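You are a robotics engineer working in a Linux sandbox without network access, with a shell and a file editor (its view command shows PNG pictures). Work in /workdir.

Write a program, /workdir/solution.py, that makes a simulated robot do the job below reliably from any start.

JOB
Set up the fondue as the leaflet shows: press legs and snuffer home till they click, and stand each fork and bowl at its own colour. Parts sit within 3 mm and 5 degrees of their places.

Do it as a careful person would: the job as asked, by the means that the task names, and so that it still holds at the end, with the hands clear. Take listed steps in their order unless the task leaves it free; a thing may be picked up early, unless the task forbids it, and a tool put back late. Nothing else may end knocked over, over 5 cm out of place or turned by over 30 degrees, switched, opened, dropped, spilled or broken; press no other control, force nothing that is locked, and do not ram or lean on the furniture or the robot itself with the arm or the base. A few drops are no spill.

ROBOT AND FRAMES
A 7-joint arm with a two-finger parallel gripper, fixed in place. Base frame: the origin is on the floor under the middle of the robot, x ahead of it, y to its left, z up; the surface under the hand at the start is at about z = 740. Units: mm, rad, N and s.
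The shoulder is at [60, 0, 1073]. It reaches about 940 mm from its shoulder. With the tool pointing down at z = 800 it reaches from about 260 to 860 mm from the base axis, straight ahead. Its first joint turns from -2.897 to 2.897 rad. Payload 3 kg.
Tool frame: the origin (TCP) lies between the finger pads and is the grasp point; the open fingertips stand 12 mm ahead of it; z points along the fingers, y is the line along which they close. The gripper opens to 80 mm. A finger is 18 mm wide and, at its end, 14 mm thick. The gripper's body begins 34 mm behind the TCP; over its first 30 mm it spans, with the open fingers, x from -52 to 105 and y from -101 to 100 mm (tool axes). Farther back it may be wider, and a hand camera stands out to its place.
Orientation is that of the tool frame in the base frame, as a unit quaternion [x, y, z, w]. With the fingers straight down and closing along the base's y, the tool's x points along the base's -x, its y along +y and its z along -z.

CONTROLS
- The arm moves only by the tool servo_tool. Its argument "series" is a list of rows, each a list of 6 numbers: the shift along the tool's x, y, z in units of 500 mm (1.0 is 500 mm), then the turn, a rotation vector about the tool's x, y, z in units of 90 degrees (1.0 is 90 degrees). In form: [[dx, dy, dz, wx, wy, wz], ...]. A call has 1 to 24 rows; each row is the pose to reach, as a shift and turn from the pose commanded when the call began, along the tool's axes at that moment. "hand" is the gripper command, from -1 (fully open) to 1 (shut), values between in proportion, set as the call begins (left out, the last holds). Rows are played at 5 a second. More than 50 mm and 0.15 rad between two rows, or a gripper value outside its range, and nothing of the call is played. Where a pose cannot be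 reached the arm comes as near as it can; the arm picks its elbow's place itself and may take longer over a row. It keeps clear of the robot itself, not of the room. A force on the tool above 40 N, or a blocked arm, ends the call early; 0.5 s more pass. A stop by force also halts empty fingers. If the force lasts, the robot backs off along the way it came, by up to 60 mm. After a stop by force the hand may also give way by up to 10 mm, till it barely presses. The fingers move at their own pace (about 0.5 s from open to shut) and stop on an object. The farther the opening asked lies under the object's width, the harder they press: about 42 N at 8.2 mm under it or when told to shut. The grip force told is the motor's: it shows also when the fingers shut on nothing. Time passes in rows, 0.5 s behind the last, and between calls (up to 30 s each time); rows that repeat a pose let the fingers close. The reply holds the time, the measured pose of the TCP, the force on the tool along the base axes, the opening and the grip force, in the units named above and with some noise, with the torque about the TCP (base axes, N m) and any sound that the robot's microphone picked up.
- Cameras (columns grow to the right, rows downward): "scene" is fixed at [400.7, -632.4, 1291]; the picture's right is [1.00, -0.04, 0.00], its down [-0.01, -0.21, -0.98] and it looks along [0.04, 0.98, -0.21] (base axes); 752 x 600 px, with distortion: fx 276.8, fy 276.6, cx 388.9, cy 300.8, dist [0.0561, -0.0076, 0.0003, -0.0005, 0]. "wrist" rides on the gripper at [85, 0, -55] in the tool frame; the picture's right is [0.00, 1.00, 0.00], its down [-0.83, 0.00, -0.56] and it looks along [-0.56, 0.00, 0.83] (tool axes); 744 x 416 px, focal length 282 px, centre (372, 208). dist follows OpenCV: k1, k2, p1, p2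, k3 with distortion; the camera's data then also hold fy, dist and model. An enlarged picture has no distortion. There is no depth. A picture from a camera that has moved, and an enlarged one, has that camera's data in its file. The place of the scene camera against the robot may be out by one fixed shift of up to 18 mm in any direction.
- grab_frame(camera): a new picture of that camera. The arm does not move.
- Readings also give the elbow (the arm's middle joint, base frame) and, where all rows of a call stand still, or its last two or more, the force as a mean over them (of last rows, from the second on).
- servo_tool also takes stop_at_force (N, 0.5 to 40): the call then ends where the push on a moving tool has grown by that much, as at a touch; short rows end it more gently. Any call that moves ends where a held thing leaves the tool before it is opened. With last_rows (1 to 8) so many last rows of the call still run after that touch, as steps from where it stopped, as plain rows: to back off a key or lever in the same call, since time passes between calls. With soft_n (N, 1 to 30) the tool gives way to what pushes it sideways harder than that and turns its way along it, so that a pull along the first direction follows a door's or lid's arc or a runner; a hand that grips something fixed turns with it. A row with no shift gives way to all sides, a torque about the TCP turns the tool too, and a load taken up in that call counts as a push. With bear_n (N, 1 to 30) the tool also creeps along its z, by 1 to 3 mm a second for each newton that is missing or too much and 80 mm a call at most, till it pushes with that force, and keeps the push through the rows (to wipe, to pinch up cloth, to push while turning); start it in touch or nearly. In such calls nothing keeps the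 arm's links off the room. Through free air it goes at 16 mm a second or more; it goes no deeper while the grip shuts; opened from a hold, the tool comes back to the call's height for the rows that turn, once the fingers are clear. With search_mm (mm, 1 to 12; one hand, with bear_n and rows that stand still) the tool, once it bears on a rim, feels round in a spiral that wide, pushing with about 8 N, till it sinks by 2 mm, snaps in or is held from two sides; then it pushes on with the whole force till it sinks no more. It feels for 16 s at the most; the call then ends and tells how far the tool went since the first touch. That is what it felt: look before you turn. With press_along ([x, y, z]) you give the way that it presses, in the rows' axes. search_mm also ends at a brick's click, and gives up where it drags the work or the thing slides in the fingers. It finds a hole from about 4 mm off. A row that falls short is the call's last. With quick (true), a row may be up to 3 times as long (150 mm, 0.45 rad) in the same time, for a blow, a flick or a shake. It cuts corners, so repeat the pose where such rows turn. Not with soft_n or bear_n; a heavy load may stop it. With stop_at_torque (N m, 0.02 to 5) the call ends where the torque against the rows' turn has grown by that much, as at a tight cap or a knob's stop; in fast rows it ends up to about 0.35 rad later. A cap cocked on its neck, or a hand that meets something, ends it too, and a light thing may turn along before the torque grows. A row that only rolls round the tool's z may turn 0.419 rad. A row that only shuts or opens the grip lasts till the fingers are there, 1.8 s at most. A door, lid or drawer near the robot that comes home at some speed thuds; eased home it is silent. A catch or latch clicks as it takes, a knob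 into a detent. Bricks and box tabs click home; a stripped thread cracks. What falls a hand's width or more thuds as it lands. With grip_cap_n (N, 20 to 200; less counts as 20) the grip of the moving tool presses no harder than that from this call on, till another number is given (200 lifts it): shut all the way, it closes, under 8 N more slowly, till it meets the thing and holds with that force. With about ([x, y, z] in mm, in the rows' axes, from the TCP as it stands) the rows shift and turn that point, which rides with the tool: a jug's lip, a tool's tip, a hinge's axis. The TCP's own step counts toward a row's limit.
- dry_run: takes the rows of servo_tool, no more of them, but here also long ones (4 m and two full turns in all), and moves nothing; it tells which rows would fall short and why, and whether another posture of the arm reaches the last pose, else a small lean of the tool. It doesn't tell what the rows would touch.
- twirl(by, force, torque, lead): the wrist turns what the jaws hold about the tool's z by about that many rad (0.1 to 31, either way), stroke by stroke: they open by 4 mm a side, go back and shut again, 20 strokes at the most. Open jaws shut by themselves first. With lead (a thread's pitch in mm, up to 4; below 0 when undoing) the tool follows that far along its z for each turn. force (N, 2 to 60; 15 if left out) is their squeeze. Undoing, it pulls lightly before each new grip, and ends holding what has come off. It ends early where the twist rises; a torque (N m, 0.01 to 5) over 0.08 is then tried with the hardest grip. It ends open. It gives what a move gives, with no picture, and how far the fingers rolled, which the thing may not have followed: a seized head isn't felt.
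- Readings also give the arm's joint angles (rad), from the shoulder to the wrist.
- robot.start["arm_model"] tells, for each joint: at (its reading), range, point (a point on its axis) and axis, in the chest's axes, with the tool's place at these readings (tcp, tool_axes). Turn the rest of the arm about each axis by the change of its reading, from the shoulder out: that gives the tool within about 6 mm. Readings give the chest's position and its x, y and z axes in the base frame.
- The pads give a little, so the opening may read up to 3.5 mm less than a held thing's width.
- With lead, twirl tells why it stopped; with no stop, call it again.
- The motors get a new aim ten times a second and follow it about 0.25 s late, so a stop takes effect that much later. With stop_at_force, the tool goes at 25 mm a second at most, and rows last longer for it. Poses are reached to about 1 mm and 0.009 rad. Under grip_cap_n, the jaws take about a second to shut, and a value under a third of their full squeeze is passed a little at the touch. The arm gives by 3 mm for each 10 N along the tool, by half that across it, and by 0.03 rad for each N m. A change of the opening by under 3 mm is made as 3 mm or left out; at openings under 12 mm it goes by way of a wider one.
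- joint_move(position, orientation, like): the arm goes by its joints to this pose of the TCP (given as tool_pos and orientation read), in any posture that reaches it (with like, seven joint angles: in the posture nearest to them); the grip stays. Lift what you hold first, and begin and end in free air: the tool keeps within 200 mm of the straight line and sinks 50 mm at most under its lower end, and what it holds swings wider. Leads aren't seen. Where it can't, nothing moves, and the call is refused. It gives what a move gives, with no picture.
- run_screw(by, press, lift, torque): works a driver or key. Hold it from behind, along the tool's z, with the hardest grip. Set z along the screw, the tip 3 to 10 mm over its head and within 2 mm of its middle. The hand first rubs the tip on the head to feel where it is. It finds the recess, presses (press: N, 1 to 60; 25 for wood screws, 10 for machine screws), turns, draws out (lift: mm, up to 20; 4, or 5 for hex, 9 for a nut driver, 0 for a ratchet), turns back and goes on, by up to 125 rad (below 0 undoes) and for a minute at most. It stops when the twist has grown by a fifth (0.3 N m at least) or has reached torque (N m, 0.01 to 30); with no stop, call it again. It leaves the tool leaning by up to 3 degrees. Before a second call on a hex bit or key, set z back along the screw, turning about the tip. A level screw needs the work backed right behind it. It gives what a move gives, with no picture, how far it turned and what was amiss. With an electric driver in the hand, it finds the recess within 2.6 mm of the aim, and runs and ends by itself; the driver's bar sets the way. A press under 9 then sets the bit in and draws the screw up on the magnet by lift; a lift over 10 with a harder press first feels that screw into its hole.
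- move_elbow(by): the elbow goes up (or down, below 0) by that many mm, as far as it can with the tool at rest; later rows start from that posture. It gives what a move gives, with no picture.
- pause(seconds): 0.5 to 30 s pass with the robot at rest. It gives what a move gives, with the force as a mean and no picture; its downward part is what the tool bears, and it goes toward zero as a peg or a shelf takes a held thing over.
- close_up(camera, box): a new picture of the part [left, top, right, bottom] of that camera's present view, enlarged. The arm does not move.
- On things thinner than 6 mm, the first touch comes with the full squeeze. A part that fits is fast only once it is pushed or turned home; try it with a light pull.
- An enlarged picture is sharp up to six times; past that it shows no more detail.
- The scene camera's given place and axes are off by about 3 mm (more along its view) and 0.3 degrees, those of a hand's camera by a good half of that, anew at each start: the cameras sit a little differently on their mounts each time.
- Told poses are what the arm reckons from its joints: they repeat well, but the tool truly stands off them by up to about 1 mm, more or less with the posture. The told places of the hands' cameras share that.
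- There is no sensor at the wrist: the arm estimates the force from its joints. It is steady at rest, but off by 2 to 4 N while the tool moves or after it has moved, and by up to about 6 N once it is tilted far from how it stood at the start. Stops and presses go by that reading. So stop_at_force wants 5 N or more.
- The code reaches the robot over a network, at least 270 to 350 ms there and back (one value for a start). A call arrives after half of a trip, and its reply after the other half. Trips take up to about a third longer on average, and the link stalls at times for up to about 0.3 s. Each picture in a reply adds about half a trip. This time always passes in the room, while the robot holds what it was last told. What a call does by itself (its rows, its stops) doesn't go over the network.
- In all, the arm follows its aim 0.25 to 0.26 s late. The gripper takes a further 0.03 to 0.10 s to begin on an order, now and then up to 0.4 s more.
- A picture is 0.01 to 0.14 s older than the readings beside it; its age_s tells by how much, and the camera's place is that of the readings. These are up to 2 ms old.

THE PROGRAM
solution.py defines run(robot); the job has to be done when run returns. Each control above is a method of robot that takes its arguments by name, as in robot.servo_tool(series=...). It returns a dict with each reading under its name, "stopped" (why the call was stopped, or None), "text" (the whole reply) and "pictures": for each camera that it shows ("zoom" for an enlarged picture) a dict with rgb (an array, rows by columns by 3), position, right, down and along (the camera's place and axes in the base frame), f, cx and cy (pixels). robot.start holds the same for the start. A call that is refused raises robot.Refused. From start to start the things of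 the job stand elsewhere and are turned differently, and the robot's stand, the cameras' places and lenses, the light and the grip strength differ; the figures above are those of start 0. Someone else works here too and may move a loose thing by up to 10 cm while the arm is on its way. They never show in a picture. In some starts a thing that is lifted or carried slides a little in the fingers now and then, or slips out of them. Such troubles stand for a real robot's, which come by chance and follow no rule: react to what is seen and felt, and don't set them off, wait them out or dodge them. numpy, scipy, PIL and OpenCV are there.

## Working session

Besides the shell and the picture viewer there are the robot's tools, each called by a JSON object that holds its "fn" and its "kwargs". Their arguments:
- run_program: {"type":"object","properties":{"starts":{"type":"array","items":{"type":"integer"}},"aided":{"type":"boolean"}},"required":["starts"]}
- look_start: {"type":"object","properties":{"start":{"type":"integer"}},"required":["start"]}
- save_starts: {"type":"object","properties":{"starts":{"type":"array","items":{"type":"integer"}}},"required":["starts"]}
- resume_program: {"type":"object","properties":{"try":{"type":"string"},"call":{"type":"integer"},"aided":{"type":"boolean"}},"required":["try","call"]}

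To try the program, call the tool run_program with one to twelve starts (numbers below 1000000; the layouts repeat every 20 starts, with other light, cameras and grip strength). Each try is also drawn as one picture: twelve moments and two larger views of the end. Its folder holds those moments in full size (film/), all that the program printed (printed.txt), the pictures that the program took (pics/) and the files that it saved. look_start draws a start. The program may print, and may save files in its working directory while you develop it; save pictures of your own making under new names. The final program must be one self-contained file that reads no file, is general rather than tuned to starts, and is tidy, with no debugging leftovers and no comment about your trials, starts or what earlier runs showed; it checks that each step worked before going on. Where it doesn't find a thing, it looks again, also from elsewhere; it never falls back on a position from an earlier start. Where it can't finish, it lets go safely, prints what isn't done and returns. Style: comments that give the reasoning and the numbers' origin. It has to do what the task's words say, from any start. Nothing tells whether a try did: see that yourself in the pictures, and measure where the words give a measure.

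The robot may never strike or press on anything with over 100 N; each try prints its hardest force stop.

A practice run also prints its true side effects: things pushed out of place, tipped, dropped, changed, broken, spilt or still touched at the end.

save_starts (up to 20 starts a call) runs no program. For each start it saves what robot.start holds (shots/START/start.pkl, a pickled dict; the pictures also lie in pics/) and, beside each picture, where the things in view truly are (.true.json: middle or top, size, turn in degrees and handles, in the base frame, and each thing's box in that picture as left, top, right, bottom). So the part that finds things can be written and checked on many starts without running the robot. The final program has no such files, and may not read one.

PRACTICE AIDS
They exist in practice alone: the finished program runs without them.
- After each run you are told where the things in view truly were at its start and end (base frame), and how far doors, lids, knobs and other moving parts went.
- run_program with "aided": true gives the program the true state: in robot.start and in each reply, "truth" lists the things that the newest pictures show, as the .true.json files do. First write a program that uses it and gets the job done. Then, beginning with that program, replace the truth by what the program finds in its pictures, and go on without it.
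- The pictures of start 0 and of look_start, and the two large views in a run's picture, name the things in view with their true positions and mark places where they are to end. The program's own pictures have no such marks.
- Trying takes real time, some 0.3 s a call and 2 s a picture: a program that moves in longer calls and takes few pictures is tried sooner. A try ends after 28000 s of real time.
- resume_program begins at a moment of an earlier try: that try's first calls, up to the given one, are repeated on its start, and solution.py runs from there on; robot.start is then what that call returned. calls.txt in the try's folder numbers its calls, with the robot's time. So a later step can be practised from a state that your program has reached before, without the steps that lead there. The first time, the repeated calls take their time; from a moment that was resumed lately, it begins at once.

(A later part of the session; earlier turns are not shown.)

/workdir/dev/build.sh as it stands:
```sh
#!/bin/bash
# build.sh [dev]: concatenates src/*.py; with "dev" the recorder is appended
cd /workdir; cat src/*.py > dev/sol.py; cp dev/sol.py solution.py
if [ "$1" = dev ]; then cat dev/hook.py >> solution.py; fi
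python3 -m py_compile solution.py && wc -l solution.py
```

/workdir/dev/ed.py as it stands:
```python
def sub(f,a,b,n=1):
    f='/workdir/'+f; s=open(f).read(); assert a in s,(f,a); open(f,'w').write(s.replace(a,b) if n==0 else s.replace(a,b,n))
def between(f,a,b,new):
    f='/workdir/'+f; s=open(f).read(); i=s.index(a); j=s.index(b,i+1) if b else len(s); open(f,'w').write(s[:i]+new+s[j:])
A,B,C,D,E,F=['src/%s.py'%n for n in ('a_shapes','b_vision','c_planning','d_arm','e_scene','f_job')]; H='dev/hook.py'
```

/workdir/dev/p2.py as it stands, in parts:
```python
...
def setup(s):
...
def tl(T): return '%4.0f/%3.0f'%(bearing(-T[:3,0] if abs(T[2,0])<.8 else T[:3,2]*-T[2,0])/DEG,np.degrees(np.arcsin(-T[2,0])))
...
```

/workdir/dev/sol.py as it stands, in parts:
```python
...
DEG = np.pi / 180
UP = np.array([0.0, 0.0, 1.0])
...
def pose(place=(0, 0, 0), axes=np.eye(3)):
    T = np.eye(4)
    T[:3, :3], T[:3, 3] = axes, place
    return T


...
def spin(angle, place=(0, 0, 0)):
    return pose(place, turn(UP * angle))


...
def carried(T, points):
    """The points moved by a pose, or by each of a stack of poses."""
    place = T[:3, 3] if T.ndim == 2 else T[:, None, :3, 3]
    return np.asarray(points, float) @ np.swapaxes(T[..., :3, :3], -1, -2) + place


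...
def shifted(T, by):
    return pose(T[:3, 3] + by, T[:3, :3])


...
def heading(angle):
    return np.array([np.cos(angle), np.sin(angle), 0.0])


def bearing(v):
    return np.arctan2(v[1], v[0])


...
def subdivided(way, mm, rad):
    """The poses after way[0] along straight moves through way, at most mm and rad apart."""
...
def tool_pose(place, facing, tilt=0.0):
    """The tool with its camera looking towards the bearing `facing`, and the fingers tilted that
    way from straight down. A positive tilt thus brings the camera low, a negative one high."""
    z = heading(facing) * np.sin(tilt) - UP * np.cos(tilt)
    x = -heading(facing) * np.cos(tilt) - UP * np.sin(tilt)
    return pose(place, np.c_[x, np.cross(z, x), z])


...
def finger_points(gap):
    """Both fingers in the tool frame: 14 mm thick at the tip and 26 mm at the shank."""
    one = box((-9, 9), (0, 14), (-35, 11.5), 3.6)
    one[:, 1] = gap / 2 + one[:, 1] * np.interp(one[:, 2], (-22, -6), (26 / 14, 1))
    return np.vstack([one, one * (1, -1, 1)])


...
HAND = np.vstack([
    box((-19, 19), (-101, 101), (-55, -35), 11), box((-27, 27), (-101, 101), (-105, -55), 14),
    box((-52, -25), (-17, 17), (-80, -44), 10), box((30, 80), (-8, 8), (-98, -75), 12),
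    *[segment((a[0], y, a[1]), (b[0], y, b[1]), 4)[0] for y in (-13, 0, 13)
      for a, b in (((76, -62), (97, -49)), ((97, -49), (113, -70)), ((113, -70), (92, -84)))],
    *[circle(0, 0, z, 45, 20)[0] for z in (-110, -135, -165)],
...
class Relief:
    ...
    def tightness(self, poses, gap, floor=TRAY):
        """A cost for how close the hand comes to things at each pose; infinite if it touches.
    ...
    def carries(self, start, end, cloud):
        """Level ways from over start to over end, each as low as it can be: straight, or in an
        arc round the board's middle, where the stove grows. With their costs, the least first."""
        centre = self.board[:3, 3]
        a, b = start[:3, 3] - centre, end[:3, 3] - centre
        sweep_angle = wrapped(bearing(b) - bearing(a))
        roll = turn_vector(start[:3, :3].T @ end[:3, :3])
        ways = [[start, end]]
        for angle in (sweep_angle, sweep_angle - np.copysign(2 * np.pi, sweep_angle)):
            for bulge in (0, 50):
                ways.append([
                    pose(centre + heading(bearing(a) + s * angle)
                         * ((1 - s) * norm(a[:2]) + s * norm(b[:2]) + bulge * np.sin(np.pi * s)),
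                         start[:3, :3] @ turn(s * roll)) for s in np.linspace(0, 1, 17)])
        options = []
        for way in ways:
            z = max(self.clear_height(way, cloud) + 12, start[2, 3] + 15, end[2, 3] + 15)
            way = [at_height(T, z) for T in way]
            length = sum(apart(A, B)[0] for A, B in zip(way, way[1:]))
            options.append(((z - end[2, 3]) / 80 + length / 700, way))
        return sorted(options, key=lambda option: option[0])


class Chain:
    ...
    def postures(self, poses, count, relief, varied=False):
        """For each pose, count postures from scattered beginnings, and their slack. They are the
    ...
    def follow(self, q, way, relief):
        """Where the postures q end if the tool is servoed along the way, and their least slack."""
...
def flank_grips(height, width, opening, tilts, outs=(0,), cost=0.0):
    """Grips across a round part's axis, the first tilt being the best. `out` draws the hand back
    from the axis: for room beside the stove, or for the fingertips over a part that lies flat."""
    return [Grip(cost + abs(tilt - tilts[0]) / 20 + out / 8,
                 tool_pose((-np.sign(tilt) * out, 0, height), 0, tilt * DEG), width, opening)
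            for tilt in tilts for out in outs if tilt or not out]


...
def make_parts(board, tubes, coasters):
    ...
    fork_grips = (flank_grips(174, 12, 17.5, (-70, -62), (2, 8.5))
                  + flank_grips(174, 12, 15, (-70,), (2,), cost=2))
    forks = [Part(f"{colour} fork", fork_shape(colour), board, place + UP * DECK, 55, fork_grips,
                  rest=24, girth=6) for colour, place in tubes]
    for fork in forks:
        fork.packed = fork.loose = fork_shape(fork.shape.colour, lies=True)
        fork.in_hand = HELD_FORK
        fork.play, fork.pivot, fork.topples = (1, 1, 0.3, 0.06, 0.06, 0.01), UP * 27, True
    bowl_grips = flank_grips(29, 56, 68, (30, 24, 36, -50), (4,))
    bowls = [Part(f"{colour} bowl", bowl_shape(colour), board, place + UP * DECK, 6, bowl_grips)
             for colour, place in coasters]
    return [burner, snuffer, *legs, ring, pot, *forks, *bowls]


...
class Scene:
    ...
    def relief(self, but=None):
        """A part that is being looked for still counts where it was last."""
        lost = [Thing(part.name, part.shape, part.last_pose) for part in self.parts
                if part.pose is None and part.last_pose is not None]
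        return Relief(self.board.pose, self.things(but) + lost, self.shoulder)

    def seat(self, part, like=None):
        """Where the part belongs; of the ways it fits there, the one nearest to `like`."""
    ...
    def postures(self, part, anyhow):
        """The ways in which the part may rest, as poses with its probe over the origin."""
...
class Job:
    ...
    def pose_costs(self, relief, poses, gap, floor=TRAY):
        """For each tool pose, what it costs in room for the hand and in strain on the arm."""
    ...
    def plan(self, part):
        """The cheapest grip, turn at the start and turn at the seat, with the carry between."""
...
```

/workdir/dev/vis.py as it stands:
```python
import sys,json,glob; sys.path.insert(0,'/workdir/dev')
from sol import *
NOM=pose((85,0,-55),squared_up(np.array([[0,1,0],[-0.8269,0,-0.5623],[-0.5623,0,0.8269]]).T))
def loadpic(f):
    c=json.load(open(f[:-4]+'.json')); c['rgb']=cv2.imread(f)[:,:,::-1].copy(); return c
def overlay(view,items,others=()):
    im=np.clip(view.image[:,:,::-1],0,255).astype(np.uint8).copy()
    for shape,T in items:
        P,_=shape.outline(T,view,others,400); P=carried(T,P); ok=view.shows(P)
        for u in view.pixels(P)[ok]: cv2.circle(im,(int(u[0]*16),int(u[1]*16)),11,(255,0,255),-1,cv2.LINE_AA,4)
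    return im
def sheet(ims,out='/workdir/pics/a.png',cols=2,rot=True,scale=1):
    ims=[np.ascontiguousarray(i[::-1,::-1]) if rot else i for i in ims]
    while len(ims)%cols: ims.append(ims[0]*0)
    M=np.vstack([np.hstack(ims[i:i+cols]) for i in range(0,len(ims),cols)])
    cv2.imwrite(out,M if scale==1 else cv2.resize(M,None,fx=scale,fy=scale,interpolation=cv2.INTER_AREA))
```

```bash
cd /workdir/dev; ./x <<'EOF'
from p2 import *
for s in (13,0):
    j=setup(s); P=j.scene.parts; iB=inv(j.board.pose)
    for p in P[:14]: p.pose=j.scene.seat(p); p.done=True
    for p in P[14:]:
        rel=j.scene.relief(p); print('layout',s,p.name)
        for tilt,out in ((30,4),(24,4),(20,8),(36,4),(-50,4),(45,4)):
            g=tool_pose((-np.sign(tilt)*out,0,29),0,tilt*DEG)
            poses=j.scene.seat(p)@np.array([spin(2*np.pi*i/48) for i in range(48)])@g
            t=rel.tightness(poses,64); ok=np.isfinite(t)
            if not ok.any(): print('  ',tilt,out,'no room'); continue
            sl=j.chain.postures(poses[ok],32,rel)[1].reshape(-1,32).max(1)
            print('  ',tilt,out,' '.join('%d:%.1f/%.2f'%(i*7.5,c,x) for i,c,x in zip(np.nonzero(ok)[0],t[ok],sl)))
        p.pose=j.scene.seat(p)
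EOF
```

```text
layout 13 green bowl
   30 4 90:5.0/0.12 97:2.0/0.18 105:0.6/0.20 112:0.6/0.23 120:0.6/0.24 127:0.6/0.28 135:0.6/0.32 142:0.6/0.37 150:0.6/0.38 157:2.0/0.22 165:5.0/0.22
   24 4 120:5.0/0.27 127:5.0/0.30 135:5.0/0.30 142:5.0/0.38
   20 8 120:5.0/0.29 127:5.0/0.31 135:5.0/0.29 142:5.0/0.38
   36 4 90:5.0/0.09 97:2.0/0.11 105:0.6/0.15 112:0.0/0.20 120:0.0/0.22 127:0.0/0.27 135:0.0/0.32 142:0.0/0.37 150:0.0/0.36 157:0.6/0.21 165:2.0/0.23
   -50 4 270:5.0/-1.00 277:2.0/-1.00 285:0.6/-1.00 292:0.6/-1.00 300:0.6/0.16 307:0.6/0.31 315:0.6/0.38 322:0.6/0.39 330:0.6/0.25 337:0.6/0.24 345:2.0/0.29
   45 4 no room
layout 13 yellow bowl
   30 4 52:2.0/0.30 60:2.0/0.25 67:0.6/0.23 75:2.0/0.18 82:5.0/0.16
   24 4 75:5.0/0.24 82:5.0/0.21
   20 8 75:5.0/0.26 82:5.0/0.24 90:5.0/0.22
   36 4 52:2.0/0.30 60:0.6/0.25 67:0.6/0.21 75:2.0/0.15 82:5.0/0.12
   -50 4 232:5.0/0.13 240:2.0/0.20 247:2.0/0.12 255:2.0/-1.00 262:5.0/-1.00
   45 4 no room
layout 13 red bowl
   30 4 15:5.0/0.35 22:2.0/0.27 30:0.6/0.27 37:2.0/0.25
   24 4 37:5.0/0.20 45:5.0/0.29
   20 8 37:5.0/0.20 45:5.0/0.28
   36 4 15:2.0/0.40 22:0.6/0.29 30:0.6/0.28 37:2.0/0.25
   -50 4 195:2.0/0.49 202:0.6/0.43 210:0.6/0.38 217:2.0/0.33
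   45 4 no room
layout 0 green bowl
   30 4 90:5.0/0.32 97:2.0/0.36 105:0.6/0.40 112:0.6/0.42 120:0.6/0.45 127:0.6/0.50 135:0.6/0.39 142:0.6/0.36 150:0.6/0.37 157:2.0/0.40 165:5.0/0.41
   24 4 120:5.0/0.48 127:5.0/0.49 135:5.0/0.36 142:5.0/0.36
   20 8 120:5.0/0.50 127:5.0/0.41 135:5.0/0.35 142:5.0/0.35
   36 4 90:5.0/0.26 97:2.0/0.30 105:0.6/0.35 112:0.0/0.40 120:0.0/0.44 127:0.0/0.49 135:0.0/0.41 142:0.0/0.36 150:0.0/0.38 157:0.6/0.41 165:2.0/0.44
   -50 4 270:5.0/-1.00 277:2.0/0.17 285:0.6/0.28 292:0.6/0.29 300:0.6/0.40 307:0.6/0.51 315:0.6/0.35 322:0.6/0.37 330:0.6/0.41 337:0.6/0.46 345:2.0/0.50
   45 4 no room
layout 0 yellow bowl
   30 4 52:2.0/0.38 60:2.0/0.35 67:0.6/0.30 75:2.0/0.27 82:5.0/0.26
   24 4 75:5.0/0.34 82:5.0/0.33
   20 8 75:5.0/0.38 82:5.0/0.37 90:5.0/0.36
   36 4 52:2.0/0.31 60:0.6/0.30 67:0.6/0.26 75:2.0/0.15 82:5.0/0.15
   -50 4 232:5.0/0.27 240:2.0/0.20 247:2.0/0.19 255:2.0/0.12 262:5.0/-1.00
   45 4 no room
layout 0 red bowl
   30 4 15:5.0/0.31 22:2.0/0.28 30:0.6/0.24 37:2.0/0.27
   24 4 37:5.0/0.25 45:5.0/0.34
   20 8 37:5.0/0.23 45:5.0/0.31
   36 4 15:2.0/0.21 22:0.6/0.11 30:0.6/0.16 37:2.0/0.26
   -50 4 195:2.0/0.52 202:0.6/0.46 210:0.6/0.41 217:2.0/0.37
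   45 4 no room
```

```bash
cd /workdir/dev; cat > p7.py <<'EOF'
from p2 import *
s=int(sys.argv[1]); k=int(sys.argv[2])
j=setup(s); P=j.scene.parts; iB=inv(j.board.pose); ch=j.chain
for p in P[:k]: p.pose=j.scene.seat(p); p.done=True
p=P[k]; rel=j.scene.relief(p); print('layout',s,p.name)
spins=np.array([spin(2*np.pi*i/48) for i in range(48)])
for grip in p.grips:
    picks,places=(T@spins@grip.tool for T in (p.pose,j.scene.seat(p)))
    a=j.pose_costs(rel,picks,grip.opening); b=j.pose_costs(rel,places,64)
    print('grip',tl(grip.tool),'picks',' '.join('%s:%.1f'%(tl(iB@T).split('/')[0].strip(),c) for T,c in zip(picks,a) if np.isfinite(c)))
    print('   places',' '.join('%s:%.1f'%(tl(iB@T).split('/')[0].strip(),c) for T,c in zip(places,b) if np.isfinite(c)))
    cloud=np.vstack([HAND,finger_points(56),carried(inv(grip.tool),p.shape.hull)])
    for jj in np.argsort(b)[:1]:
      for i in np.nonzero(np.isfinite(a))[0][::3]:
        out=[]
        for eff,way in rel.carries(picks[i],places[jj],cloud):
            onward=[shifted(picks[i],UP*70),picks[i],*way,places[jj]]
            q,sl=ch.postures(onward[-1][None],64,rel,varied=True); q,least=ch.follow(q,onward[::-1],rel)
            out.append('z%d n%d %.2f'%(way[0][2,3],len(way),np.minimum(sl,least).max()))
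        print('     ',tl(iB@picks[i]),'->',tl(iB@places[jj]),' | '.join(out))
EOF
OMP_NUM_THREADS=1 timeout 500 python3 p7.py 13 15 | cut -c1-330 > /tmp/o1.txt & OMP_NUM_THREADS=1 timeout 500 python3 p7.py 13 14 | cut -c1-330 > /tmp/o2.txt; wait; cat /tmp/o1.txt /tmp/o2.txt
```

```text
layout 13 yellow bowl
grip    0/ 30 picks 0:0.0 7:0.0 15:0.0 22:0.6 30:0.0 37:0.0 45:0.0 52:0.0 60:2.0 120:2.0 128:2.1 -105:5.0 -98:2.0 -90:0.6 -83:0.6 -75:0.0 -68:0.0 -60:0.0 -53:0.0 -45:0.0 -30:0.0 -22:0.0 -15:0.3 -8:0.0
   places 52:2.6 60:2.5 68:1.6 75:3.0 82:6.1
         0/ 30 ->   68/ 30 z821 n17 0.01 | z821 n17 -1.00 | z956 n2 -1.00 | z1011 n17 -1.00 | z1011 n17 -1.00
        22/ 30 ->   68/ 30 z821 n17 0.00 | z821 n17 -1.00 | z956 n2 -1.00 | z1011 n17 -1.00 | z1010 n17 -1.00
        45/ 30 ->   68/ 30 z821 n17 -1.00 | z821 n17 -1.00 | z956 n2 -1.00 | z992 n17 -1.00 | z1011 n17 -1.00
       120/ 30 ->   68/ 30 z821 n17 0.17 | z821 n17 0.14 | z956 n2 -1.00 | z987 n17 -1.00 | z1011 n17 -1.00
       -98/ 30 ->   68/ 30 z821 n17 -1.00 | z894 n17 -1.00 | z956 n2 -1.00 | z1025 n17 -1.00 | z1037 n17 -1.00
       -75/ 30 ->   68/ 30 z821 n17 -1.00 | z875 n17 -1.00 | z956 n2 -1.00 | z1011 n17 -1.00 | z1037 n17 -1.00
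       -53/ 30 ->   68/ 30 z821 n17 0.02 | z821 n17 -1.00 | z956 n2 -1.00 | z1011 n17 -1.00 | z1011 n17 -1.00
       -22/ 30 ->   68/ 30 z821 n17 0.02 | z821 n17 -1.00 | z956 n2 -1.00 | z1011 n17 -1.00 | z1011 n17 -1.00
grip    0/ 24 picks 0:0.0 7:0.0 15:0.0 22:0.0 30:0.0 37:0.0 45:0.0 52:0.0 60:0.6 120:2.0 128:2.0 -105:5.0 -98:0.6 -90:0.6 -83:0.6 -75:0.0 -60:0.0 -53:0.0 -45:0.0 -38:0.0 -30:0.0 -22:0.0 -15:0.0 -8:0.0
   places 75:5.6 82:5.7
         0/ 24 ->   75/ 24 z821 n17 -1.00 | z821 n17 -1.00 | z956 n2 -1.00 | z1011 n17 -1.00 | z1007 n17 -1.00
        22/ 24 ->   75/ 24 z821 n17 -1.00 | z821 n17 -1.00 | z956 n2 -1.00 | z1011 n17 -1.00 | z1003 n17 -1.00
        45/ 24 ->   75/ 24 z821 n17 -1.00 | z821 n17 -1.00 | z956 n2 -1.00 | z992 n17 -1.00 | z1011 n17 -1.00
       120/ 24 ->   75/ 24 z821 n17 0.15 | z875 n17 0.18 | z956 n2 0.01 | z986 n17 -1.00 | z1011 n17 -1.00
       -98/ 24 ->   75/ 24 z821 n17 -1.00 | z890 n17 -1.00 | z956 n2 -1.00 | z1011 n17 -1.00 | z1025 n17 -1.00
       -75/ 24 ->   75/ 24 z821 n17 -1.00 | z875 n17 -1.00 | z956 n2 -1.00 | z1011 n17 -1.00 | z1024 n17 -1.00
       -45/ 24 ->   75/ 24 z821 n17 -1.00 | z821 n17 -1.00 | z956 n2 -1.00 | z1011 n17 -1.00 | z1007 n17 -1.00
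       -22/ 24 ->   75/ 24 z821 n17 -1.00 | z821 n17 -1.00 | z956 n2 -1.00 | z1011 n17 -1.00 | z1007 n17 -1.00
grip    0/ 36 picks 
   places 52:2.9 60:1.8 68:1.8 75:3.2 82:6.2
grip   -0/-50 picks 
   places -128:6.2 -120:3.2
layout 13 green bowl
grip    0/ 30 picks 0:0.1 7:0.0 15:0.0 22:0.0 30:0.0 37:0.0 45:0.0 52:0.0 60:0.6 -45:2.0 -38:0.6 -30:0.6 -22:0.6 -15:0.6 -8:0.6
   places 90:6.2 98:3.0 105:1.3 112:1.3 120:1.2 128:1.0 135:0.7 142:0.6 150:0.7 158:2.7 165:5.7
         0/ 30 ->  142/ 30 z821 n17 -1.00 | z956 n2 -1.00 | z1011 n17 -1.00 | z1016 n17 -1.00 | z1158 n17 -1.00
        22/ 30 ->  142/ 30 z821 n17 -1.00 | z956 n2 -1.00 | z1011 n17 -1.00 | z1016 n17 -1.00 | z1158 n17 -1.00
        45/ 30 ->  142/ 30 z821 n17 -1.00 | z956 n2 -1.00 | z1011 n17 -1.00 | z1010 n17 -1.00 | z1158 n17 -1.00
       -45/ 30 ->  142/ 30 z906 n17 -1.00 | z932 n17 -1.00 | z987 n2 -1.00 | z1037 n17 -1.00 | z1037 n17 -1.00
       -22/ 30 ->  142/ 30 z821 n17 -1.00 | z956 n2 -1.00 | z1011 n17 -1.00 | z1019 n17 -1.00 | z1157 n17 -1.00
grip    0/ 24 picks 0:0.0 7:0.0 15:0.0 22:0.0 30:0.0 37:0.0 45:0.0 52:0.0 60:0.6 68:5.0 -53:5.0 -45:0.6 -38:0.6 -30:0.6 -22:0.6 -15:0.0 -8:0.0
   places 120:5.4 128:5.3 135:5.1 142:5.0
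         0/ 24 ->  142/ 24 z821 n17 -1.00 | z956 n2 -1.00 | z1011 n17 -1.00 | z1016 n17 -1.00 | z1146 n17 -1.00
        22/ 24 ->  142/ 24 z821 n17 -1.00 | z956 n2 -1.00 | z1011 n17 -1.00 | z1016 n17 -1.00 | z1146 n17 -1.00
        45/ 24 ->  142/ 24 z821 n17 -1.00 | z956 n2 -1.00 | z1011 n17 -1.00 | z1010 n17 -1.00 | z1146 n17 -1.00
        68/ 24 ->  142/ 24 z821 n17 -1.00 | z956 n2 -1.00 | z1011 n17 -1.00 | z1010 n17 -1.00 | z1144 n17 -1.00
       -38/ 24 ->  142/ 24 z821 n17 -1.00 | z956 n2 -1.00 | z1011 n17 -1.00 | z1022 n17 -1.00 | z1144 n17 -1.00
       -15/ 24 ->  142/ 24 z821 n17 -1.00 | z956 n2 -1.00 | z1011 n17 -1.00 | z1019 n17 -1.00 | z1144 n17 -1.00
grip    0/ 36 picks 
   places 90:6.3 98:3.2 105:1.6 112:0.8 120:0.6 128:0.4 135:0.1 142:0.0 150:0.0 158:1.3 165:2.6
grip   -0/-50 picks 
   places -60:1.8 -53:0.8 -45:1.3 -38:0.6 -30:1.2 -22:1.1 -15:2.3
```

```bash
cd /workdir/dev; ./x <<'EOF'
from ed import *
sub(C,'''        options = []
        for way in ways:
''','''        # Or it joins the seat's circle early and keeps facing the stove as it will at the end.
        wider = shifted(end, 8 * heading(bearing(b)) - centre)
        for share in (0.35, 0.7):
            ways.append([start, *(spin(-s * sweep_angle, centre) @ wider
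                                  for s in np.linspace(share, 0, 9)), end])
        options = []
        for way in ways:
''')
sub(E,'flank_grips(29, 56, 68, (30, 24, 36, -50), (4,))','flank_grips(29, 56, 68, (30, 24), (4,)) + flank_grips(29, 56, 68, (-46,), (4,), 1)')
EOF
./build.sh; OMP_NUM_THREADS=1 timeout 500 python3 p7.py 13 15 | cut -c1-330 > /tmp/o1.txt & OMP_NUM_THREADS=1 timeout 500 python3 p7.py 13 14 | cut -c1-330 > /tmp/o2.txt; wait; cat /tmp/o1.txt /tmp/o2.txt | sed 's/-1.00/--/g'
```

```text
1588 solution.py
layout 13 yellow bowl
grip    0/ 30 picks 0:0.0 7:0.0 15:0.0 22:0.6 30:0.0 37:0.0 45:0.0 52:0.0 60:2.0 120:2.0 128:2.1 -105:5.0 -98:2.0 -90:0.6 -83:0.6 -75:0.0 -68:0.0 -60:0.0 -53:0.0 -45:0.0 -30:0.0 -22:0.0 -15:0.3 -8:0.0
   places 52:2.6 60:2.5 68:1.6 75:3.0 82:6.1
         0/ 30 ->   68/ 30 z821 n17 0.01 | z821 n17 -- | z887 n11 -- | z922 n11 -- | z956 n2 -- | z1011 n17 -- | z1011 n17 --
        22/ 30 ->   68/ 30 z821 n17 0.00 | z821 n17 -- | z887 n11 -- | z922 n11 -- | z956 n2 -- | z1011 n17 -- | z1010 n17 --
        45/ 30 ->   68/ 30 z821 n17 -- | z821 n17 -- | z887 n11 -- | z922 n11 -- | z956 n2 -- | z992 n17 -- | z1011 n17 --
       120/ 30 ->   68/ 30 z821 n17 0.17 | z821 n17 0.14 | z887 n11 0.06 | z922 n11 -- | z956 n2 -- | z987 n17 -- | z1011 n17 --
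       -98/ 30 ->   68/ 30 z821 n17 -- | z894 n17 -- | z937 n11 -- | z956 n2 -- | z961 n11 -- | z1025 n17 -- | z1037 n17 --
       -75/ 30 ->   68/ 30 z821 n17 -- | z875 n17 -- | z887 n11 -- | z924 n11 -- | z956 n2 -- | z1011 n17 -- | z1037 n17 --
       -53/ 30 ->   68/ 30 z821 n17 0.02 | z821 n17 -- | z887 n11 -- | z924 n11 -- | z956 n2 -- | z1011 n17 -- | z1011 n17 --
       -22/ 30 ->   68/ 30 z821 n17 0.02 | z821 n17 -- | z887 n11 -- | z924 n11 -- | z956 n2 -- | z1011 n17 -- | z1011 n17 --
grip    0/ 24 picks 0:0.0 7:0.0 15:0.0 22:0.0 30:0.0 37:0.0 45:0.0 52:0.0 60:0.6 120:2.0 128:2.0 -105:5.0 -98:0.6 -90:0.6 -83:0.6 -75:0.0 -60:0.0 -53:0.0 -45:0.0 -38:0.0 -30:0.0 -22:0.0 -15:0.0 -8:0.0
   places 75:5.6 82:5.7
         0/ 24 ->   75/ 24 z821 n17 -- | z821 n17 -- | z887 n11 -- | z921 n11 -- | z956 n2 -- | z1011 n17 -- | z1007 n17 --
        22/ 24 ->   75/ 24 z821 n17 -- | z821 n17 -- | z887 n11 -- | z921 n11 -- | z956 n2 -- | z1011 n17 -- | z1003 n17 --
        45/ 24 ->   75/ 24 z821 n17 -- | z821 n17 -- | z887 n11 -- | z887 n11 -- | z956 n2 -- | z992 n17 -- | z1011 n17 --
       120/ 24 ->   75/ 24 z821 n17 0.15 | z875 n17 0.18 | z887 n11 -- | z891 n11 0.08 | z956 n2 0.01 | z986 n17 -- | z1011 n17 --
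       -98/ 24 ->   75/ 24 z821 n17 -- | z890 n17 -- | z908 n11 -- | z942 n11 -- | z956 n2 -- | z1011 n17 -- | z1025 n17 --
       -75/ 24 ->   75/ 24 z821 n17 -- | z875 n17 -- | z887 n11 -- | z921 n11 -- | z956 n2 -- | z1011 n17 -- | z1024 n17 --
       -45/ 24 ->   75/ 24 z821 n17 -- | z821 n17 -- | z887 n11 -- | z921 n11 -- | z956 n2 -- | z1011 n17 -- | z1007 n17 --
       -22/ 24 ->   75/ 24 z821 n17 -- | z821 n17 -- | z887 n11 -- | z921 n11 -- | z956 n2 -- | z1011 n17 -- | z1007 n17 --
grip   -0/-46 picks 90:5.0 98:0.6 105:0.0 112:0.0 120:0.0 128:0.0 135:0.0 142:0.0 150:0.0 158:0.0 165:0.0 172:0.0 180:2.0 -128:5.0 -120:5.0
   places -128:6.2 -120:3.1
        90/-46 -> -120/-46 z821 n17 -- | z890 n17 -- | z954 n11 -- | z964 n2 -- | z971 n11 -- | z1013 n17 -- | z1031 n17 --
       112/-46 -> -120/-46 z821 n17 0.03 | z821 n17 -- | z887 n11 -- | z929 n11 -- | z956 n2 -- | z1021 n17 -- | z1021 n17 --
       135/-46 -> -120/-46 z821 n17 0.03 | z821 n17 -- | z887 n11 -- | z929 n11 -- | z956 n2 -- | z1021 n17 -- | z1021 n17 --
       158/-46 -> -120/-46 z821 n17 0.03 | z821 n17 0.02 | z887 n11 -- | z926 n11 -- | z956 n2 -- | z1014 n17 -- | z1021 n17 --
       180/-46 -> -120/-46 z821 n17 0.03 | z821 n17 0.01 | z887 n11 -- | z926 n11 -- | z956 n2 -- | z1011 n17 -- | z1021 n17 --
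layout 13 green bowl
grip    0/ 30 picks 0:0.1 7:0.0 15:0.0 22:0.0 30:0.0 37:0.0 45:0.0 52:0.0 60:0.6 -45:2.0 -38:0.6 -30:0.6 -22:0.6 -15:0.6 -8:0.6
   places 90:6.2 98:3.0 105:1.3 112:1.3 120:1.2 128:1.0 135:0.7 142:0.6 150:0.7 158:2.7 165:5.7
         0/ 30 ->  142/ 30 z821 n17 -- | z944 n11 -- | z956 n2 -- | z956 n11 -- | z1011 n17 -- | z1016 n17 -- | z1158 n17 --
        22/ 30 ->  142/ 30 z821 n17 -- | z944 n11 -- | z956 n2 -- | z956 n11 -- | z1011 n17 -- | z1016 n17 -- | z1158 n17 --
        45/ 30 ->  142/ 30 z821 n17 -- | z944 n11 -- | z956 n2 -- | z956 n11 -- | z1011 n17 -- | z1010 n17 -- | z1158 n17 --
       -45/ 30 ->  142/ 30 z906 n17 -- | z932 n17 -- | z944 n11 -- | z956 n11 -- | z987 n2 -- | z1037 n17 -- | z1037 n17 --
       -22/ 30 ->  142/ 30 z821 n17 -- | z944 n11 -- | z956 n2 -- | z956 n11 -- | z1011 n17 -- | z1019 n17 -- | z1157 n17 --
grip    0/ 24 picks 0:0.0 7:0.0 15:0.0 22:0.0 30:0.0 37:0.0 45:0.0 52:0.0 60:0.6 68:5.0 -53:5.0 -45:0.6 -38:0.6 -30:0.6 -22:0.6 -15:0.0 -8:0.0
   places 120:5.4 128:5.3 135:5.1 142:5.0
         0/ 24 ->  142/ 24 z821 n17 -- | z944 n11 -- | z956 n2 -- | z956 n11 -- | z1011 n17 -- | z1016 n17 -- | z1146 n17 --
        22/ 24 ->  142/ 24 z821 n17 -- | z944 n11 -- | z956 n2 -- | z956 n11 -- | z1011 n17 -- | z1016 n17 -- | z1146 n17 --
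        45/ 24 ->  142/ 24 z821 n17 -- | z944 n11 -- | z956 n2 -- | z956 n11 -- | z1011 n17 -- | z1010 n17 -- | z1146 n17 --
        68/ 24 ->  142/ 24 z821 n17 -- | z944 n11 -- | z956 n2 -- | z956 n11 -- | z1011 n17 -- | z1010 n17 -- | z1144 n17 --
       -38/ 24 ->  142/ 24 z821 n17 -- | z944 n11 -- | z956 n2 -- | z956 n11 -- | z1011 n17 -- | z1022 n17 -- | z1144 n17 --
       -15/ 24 ->  142/ 24 z821 n17 -- | z944 n11 -- | z956 n2 -- | z956 n11 -- | z1011 n17 -- | z1019 n17 -- | z1144 n17 --
grip   -0/-46 picks 158:5.0 165:2.0 172:2.0 180:0.6 -172:5.0 -128:5.0 -120:5.0
   places -75:3.3 -68:3.2 -60:3.2 -53:2.3 -45:2.6 -38:2.2 -30:2.3 -22:2.6 -15:2.4
       158/-46 ->  -38/-46 z821 n17 -- | z944 n11 -- | z956 n2 -- | z956 n11 -- | z1011 n17 -- | z1021 n17 -- | z1109 n17 --
       180/-46 ->  -38/-46 z821 n17 -- | z944 n11 -- | z956 n2 -- | z956 n11 -- | z1011 n17 -- | z1016 n17 -- | z1101 n17 --
      -120/-46 ->  -38/-46 z944 n11 -- | z956 n2 0.01 | z956 n11 -- | z1011 n17 -- | z1010 n17 -- | z1056 n17 -- | z1093 n17 --
```

```bash
cd /workdir/dev; ./x <<'EOF'
from p2 import *
np.set_printoptions(precision=2,suppress=True,linewidth=200)
j=setup(13); P=j.scene.parts; iB=inv(j.board.pose); ch=j.chain; k=14
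print(ch.low,ch.high); print(ch.points.round(0))
for p in P[:k]: p.pose=j.scene.seat(p); p.done=True
p=P[k]; rel=j.scene.relief(p); grip=p.grips[0]
cloud=np.vstack([HAND,finger_points(56),carried(inv(grip.tool),p.shape.hull)])
pick=p.pose@spin(52*DEG)@grip.tool; place=j.scene.seat(p)@spin(142*DEG)@grip.tool
way=[w for e,w in rel.carries(pick,place,cloud) if len(w)==2][0]
full=[shifted(pick,UP*70),pick,*way,place]
poses=subdivided(full,40,0.2)
for T in poses:
    q,sl=ch.postures(T[None],64,rel); i=np.argsort(-sl)
    u=[]
    for a in i:
        if sl[a]>0 and all(norm(q[a]-q[b])>1.0 for b in u): u.append(a)
    print((iB@T)[:3,3].round(),tl(iB@T),' ; '.join('%.2f %s'%(sl[a],q[a].round(1)) for a in u[:4]))
EOF
```

```text
[-2.86 -1.73 -2.86  0.1  -2.86 -0.58 -3.65] [2.86 1.73 2.86 3.04 2.86 3.12 2.08]
[[  60.    0. 1073.]
 [  60.    0. 1073.]
 [ -20.  -15. 1378.]
 [  58.    0. 1399.]
 [ 392.   65. 1203.]
 [ 392.   65. 1203.]
 [ 478.   81. 1096.]]
[-216.   64.   68.]   52/ 30 0.74 [ 1.8  1.  -1.   2.3  0.8  0.4  0.9] ; 0.70 [-1.4 -0.9  2.2  2.3  0.5  0.3  1.1] ; 0.60 [ 1.6  0.7 -0.9  2.4  0.   0.3  1.5] ; 0.05 [ 1.2  0.5 -0.6  2.3 -0.7  0.4  2. ]
[-216.   64.   33.]   52/ 30 0.76 [ 1.7  1.  -0.9  2.3  0.7  0.3  1. ] ; 0.55 [-1.6 -0.8  2.3  2.3  0.3  0.2  1.3] ; 0.48 [ 1.5  0.8 -0.8  2.3 -0.1  0.2  1.6]
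[-216.   64.   70.]   52/ 30 0.74 [ 1.8  1.  -1.   2.3  0.8  0.4  0.9] ; 0.70 [-1.4 -0.9  2.2  2.3  0.5  0.3  1.1] ; 0.60 [ 1.6  0.7 -0.9  2.4  0.   0.3  1.5] ; 0.04 [ 1.2  0.5 -0.6  2.3 -0.7  0.4  2. ]
[-216.   64.  106.]   52/ 30 0.68 [ 1.8  0.8 -1.1  2.4  0.4  0.4  1.2] ; 0.67 [-1.4 -0.7  2.1  2.4  0.2  0.3  1.3] ; 0.34 [ 1.5  0.5 -0.9  2.4 -0.4  0.4  1.7]
[-216.   64.  143.]   52/ 30 0.65 [ 1.8  0.6 -1.2  2.4  0.1  0.4  1.3] ; 0.65 [-1.3 -0.6  2.   2.4  0.1  0.4  1.4] ; 0.23 [ 1.4  0.3 -0.8  2.4 -0.6  0.5  1.9] ; 0.02 [ 0.7  0.2 -0.1  2.3 -0.9  0.6  2.1]
[-216.   64.  179.]   52/ 30 0.69 [-1.1 -0.9  1.8  2.3  0.7  0.6  0.9] ; 0.65 [ 1.9  0.6 -1.3  2.4  0.   0.5  1.4] ; 0.64 [-1.2 -0.5  1.9  2.4 -0.1  0.5  1.4] ; 0.23 [ 1.4  0.2 -0.8  2.3 -0.6  0.6  1.8]
[-216.   64.  216.]   52/ 30 0.69 [-1.  -0.9  1.7  2.3  0.6  0.7  0.9] ; 0.54 [-1.2 -0.4  1.8  2.4 -0.2  0.6  1.5] ; 0.52 [ 2.   0.4 -1.4  2.4 -0.3  0.6  1.6] ; 0.24 [ 1.4  0.1 -0.7  2.3 -0.7  0.7  1.8]
[-184.   47.  216.]   62/ 30 0.53 [-0.9 -0.8  1.6  2.5  0.7  0.5  0.7] ; 0.51 [ 2.2  0.3 -1.7  2.5 -0.5  0.4  1.5] ; 0.51 [-0.9 -0.3  1.5  2.5 -0.5  0.4  1.5] ; 0.31 [-0.3 -0.   0.9  2.5 -0.9  0.6  1.8]
[-153.   31.  216.]   72/ 30 0.43 [-0.9 -0.9  1.6  2.6  1.   0.5  0.2] ; 0.42 [ 0.5 -0.1  0.   2.6 -1.   0.4  1.6] ; 0.40 [-0.2 -0.2  0.7  2.6 -0.8  0.4  1.5] ; 0.35 [-0.7 -0.4  1.3  2.7 -0.2  0.2  1.1]
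[-121.   15.  216.]   82/ 30 0.34 [ 1.4 -0.4 -1.1  2.7 -1.4  0.6  1.7] ; 0.32 [ 0.8 -0.2 -0.4  2.7 -1.2  0.3  1.6] ; 0.32 [-0.8 -0.7  1.5  2.7  1.2  0.3 -0.1] ; 0.28 [-0.  -0.2  0.4  2.8 -0.9  0.2  1.4]
[-89.  -2. 216.]   92/ 30 0.26 [-1.  -0.3  1.3  2.4 -2.6 -0.3 -3.3] ; 0.25 [ 1.3 -0.6 -1.1  2.8 -1.5  0.6  1.5] ; 0.24 [-0.5 -0.1  1.1  2.5  2.4 -0.3 -1.9] ; 0.23 [-0.7 -0.6  1.3  2.8  1.3  0.3 -0.5]
[-57. -18. 216.]  102/ 30 0.30 [ 0.7 -0.2 -0.2  2.6  2.4 -0.3 -2.1] ; 0.18 [-0.9 -0.4  0.9  2.7 -1.9 -0.4  1.8] ; 0.16 [ 1.1 -0.7 -1.1  2.9 -1.6  0.5  1.2] ; 0.16 [-0.6 -0.6  1.1  2.9  1.5  0.3 -0.9]
[-25. -34. 216.]  112/ 30 0.28 [ 1.1 -0.4 -0.7  2.7  2.2 -0.3 -2.3] ; 0.24 [-0.4 -0.2  0.2  2.7 -2.1 -0.3  1.7] ; 0.09 [ 1.  -0.8 -1.2  3.  -1.5  0.5  0.8] ; 0.08 [-2.   1.2  1.8  3.  -1.7  0.8  0.8]
[  7. -51. 216.]  122/ 30 0.20 [ 0.1 -0.2 -0.4  2.7 -2.3 -0.4  1.5] ; 0.03 [-2.2  1.3  1.7  3.  -1.6  0.9  0.4] ; 0.02 [ 0.9 -1.  -1.3  3.  -1.4  0.5  0.3]
[ 39. -67. 216.]  132/ 30 0.11 [ 0.5 -0.2 -0.9  2.7 -2.5 -0.5  1.4]
[ 71. -84. 216.]  142/ 30 0.02 [ 0.8 -0.3 -1.3  2.6 -2.7 -0.6  1.4] ; 0.02 [-0.9 -0.8  0.7  3.   1.2  1.1 -2. ]
[ 71. -84. 183.]  142/ 30 0.10 [ 1.1 -0.3 -1.6  2.7 -2.5 -0.5  1.2]
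[ 71. -84. 149.]  142/ 30 0.18 [ 1.4 -0.3 -2.   2.7 -2.4 -0.4  1. ] ; 0.16 [-1.7  0.3  1.1  2.7 -2.3 -0.4  0.9]
[ 71. -84. 116.]  142/ 30 0.29 [ 1.6 -0.4 -2.2  2.7 -2.4 -0.3  0.8] ; 0.28 [-1.6  0.4  0.9  2.7 -2.3 -0.3  0.8] ; 0.11 [-1.   0.2  0.3  2.8 -1.8 -0.5  0.3] ; 0.06 [-0.9 -0.3  0.8  3.   1.6  0.6 -2.4]
[ 71. -84.  82.]  142/ 30 0.35 [ 1.6 -0.5 -2.3  2.7 -2.3 -0.2  0.7] ; 0.34 [-1.5  0.5  0.8  2.7 -2.3 -0.2  0.6] ; 0.17 [-1.1  0.3  0.3  2.9 -1.5 -0.4 -0.1] ; 0.15 [-1.8  0.6  1.   2.9 -1.6 -0.  -0.2]
[ 71. -84.  49.]  142/ 30 0.37 [-1.5  0.7  0.8  2.7 -2.3 -0.1  0.6] ; 0.36 [ 1.6 -0.7 -2.4  2.7 -2.3 -0.1  0.5] ; 0.24 [ 1.9 -0.4 -2.   2.8  1.9  0.2 -3. ] ; 0.22 [-1.   0.2  0.9  2.8  1.9  0.3 -2.9]
```

```bash
cd /workdir/dev; ./x <<'EOF'
from ed import *
sub(C,'''        # Or it joins the seat's circle early and keeps facing the stove as it will at the end.
        wider = shifted(end, 8 * heading(bearing(b)) - centre)
        for share in (0.35, 0.7):
            ways.append([start, *(spin(-s * sweep_angle, centre) @ wider
                                  for s in np.linspace(share, 0, 9)), end])
''','')
EOF
./build.sh; cat > p8.py <<'EOF'
from p2 import *
for s in map(int,sys.argv[1:]):
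  j=setup(s); P=j.scene.parts; iB=inv(j.board.pose); ch=j.chain
  spots={p.name:p.pose for p in (P[7],P[0],P[1])}
  for p in P[:14]: p.pose=j.scene.seat(p); p.done=True
  for p in P[14:16]:
    home=p.pose
    for name,T in [('direct',home),*spots.items()]:
        p.pose=T; t=time.time()
        try: pl=j.plan(p); print(s,p.name,'from',name,'%.1fs cost %.1f'%(time.time()-t,pl.cost),tl(iB@T@pl.tool),'->',tl(iB@pl.way[-1]),'z %.0f n %d'%(pl.way[0][2,3],len(pl.way)),flush=True)
        except Mishap: print(s,p.name,'from',name,'none',flush=True)
    p.pose=j.scene.seat(p); p.done=True
EOF
OMP_NUM_THREADS=1 timeout 550 python3 p8.py 13 9 15 > /tmp/o1.txt & OMP_NUM_THREADS=1 timeout 550 python3 p8.py 0 14 17 > /tmp/o2.txt; wait; cat /tmp/o1.txt /tmp/o2.txt
```

```text
1583 solution.py
13 green bowl from direct none
13 green bowl from pot 3.1s cost 3.4   68/ 30 ->  142/ 30 z 811 n 17
13 green bowl from burner 2.8s cost 5.0 -142/ 30 ->  142/ 30 z 811 n 2
13 green bowl from snuffer 3.3s cost 4.2  180/ 30 ->  142/ 30 z 811 n 2
13 yellow bowl from direct none
13 yellow bowl from pot none
13 yellow bowl from burner none
13 yellow bowl from snuffer none
9 green bowl from direct 3.2s cost 7.0   52/ 30 ->  142/ 30 z 956 n 2
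9 green bowl from pot 2.5s cost 3.0  112/ 30 ->  112/ 30 z 811 n 17
9 green bowl from burner 4.1s cost 3.3  112/ 30 ->  112/ 30 z 811 n 2
9 green bowl from snuffer 4.6s cost 3.1  112/ 30 ->  112/ 30 z 811 n 2
9 yellow bowl from direct 3.5s cost 6.1  120/ 30 ->   68/ 30 z 821 n 17
9 yellow bowl from pot 4.9s cost 6.1  105/ 30 ->   68/ 30 z 837 n 17
9 yellow bowl from burner 3.1s cost 5.9   30/ 30 ->   68/ 30 z 897 n 2
9 yellow bowl from snuffer 2.8s cost 6.0   30/ 30 ->   68/ 30 z 811 n 17
15 green bowl from direct 2.0s cost 6.4   52/ 30 ->  142/ 30 z 1011 n 17
15 green bowl from pot 0.6s cost 1.9  105/ 30 ->  105/ 30 z 811 n 17
15 green bowl from burner 1.2s cost 2.0  142/ 30 ->  142/ 30 z 811 n 2
15 green bowl from snuffer 0.7s cost 2.0  105/ 30 ->  105/ 30 z 811 n 2
15 yellow bowl from direct 6.5s cost 5.5  180/-46 -> -120/-46 z 821 n 17
15 yellow bowl from pot 2.5s cost 4.1   98/ 30 ->   68/ 30 z 837 n 17
15 yellow bowl from burner 4.6s cost 4.2  105/ 30 ->   68/ 30 z 863 n 2
15 yellow bowl from snuffer 4.4s cost 4.3   30/ 30 ->   68/ 30 z 811 n 17
0 green bowl from direct 3.0s cost 8.0   52/ 30 ->  142/ 30 z 1011 n 2
0 green bowl from pot 0.8s cost 2.1  105/ 30 ->  105/ 30 z 811 n 17
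0 green bowl from burner 3.4s cost 2.7  180/ 30 ->  150/ 30 z 811 n 2
0 green bowl from snuffer 1.1s cost 2.3  142/ 30 ->  142/ 30 z 811 n 2
0 yellow bowl from direct 4.0s cost 7.5  172/-46 -> -120/-46 z 821 n 17
0 yellow bowl from pot 2.3s cost 6.6  105/ 30 ->   68/ 30 z 837 n 17
0 yellow bowl from burner 3.6s cost 6.7   30/ 30 ->   67/ 30 z 811 n 17
0 yellow bowl from snuffer 4.4s cost 6.3   30/ 30 ->   67/ 30 z 811 n 17
14 green bowl from direct 3.3s cost 7.8   52/ 30 ->  150/ 30 z 1011 n 2
14 green bowl from pot 2.6s cost 3.2  112/ 30 ->  112/ 30 z 811 n 17
14 green bowl from burner 5.0s cost 3.5   75/ 30 ->  112/ 30 z 811 n 2
14 green bowl from snuffer 4.1s cost 3.2  112/ 30 ->  112/ 30 z 811 n 2
14 yellow bowl from direct 4.4s cost 6.4  120/ 30 ->   68/ 30 z 821 n 17
14 yellow bowl from pot 2.7s cost 6.7  105/ 30 ->   68/ 30 z 837 n 17
14 yellow bowl from burner 2.3s cost 6.3   68/ 30 ->   68/ 30 z 887 n 2
14 yellow bowl from snuffer 2.5s cost 6.3   30/ 30 ->   68/ 30 z 811 n 17
17 green bowl from direct 3.1s cost 6.3   52/ 30 ->  142/ 30 z 1011 n 2
17 green bowl from pot 0.9s cost 2.1  105/ 30 ->  105/ 30 z 811 n 17
17 green bowl from burner 4.4s cost 3.1  105/ 30 ->  105/ 30 z 811 n 2
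17 green bowl from snuffer 4.9s cost 3.1  105/ 30 ->  105/ 30 z 811 n 2
17 yellow bowl from direct 6.7s cost 5.1  172/-46 -> -120/-46 z 821 n 17
17 yellow bowl from pot 2.3s cost 3.9   98/ 30 ->   68/ 30 z 837 n 17
17 yellow bowl from burner 2.6s cost 4.2  105/ 30 ->   68/ 30 z 863 n 2
17 yellow bowl from snuffer 2.8s cost 4.1   30/ 30 ->   68/ 30 z 811 n 17
```

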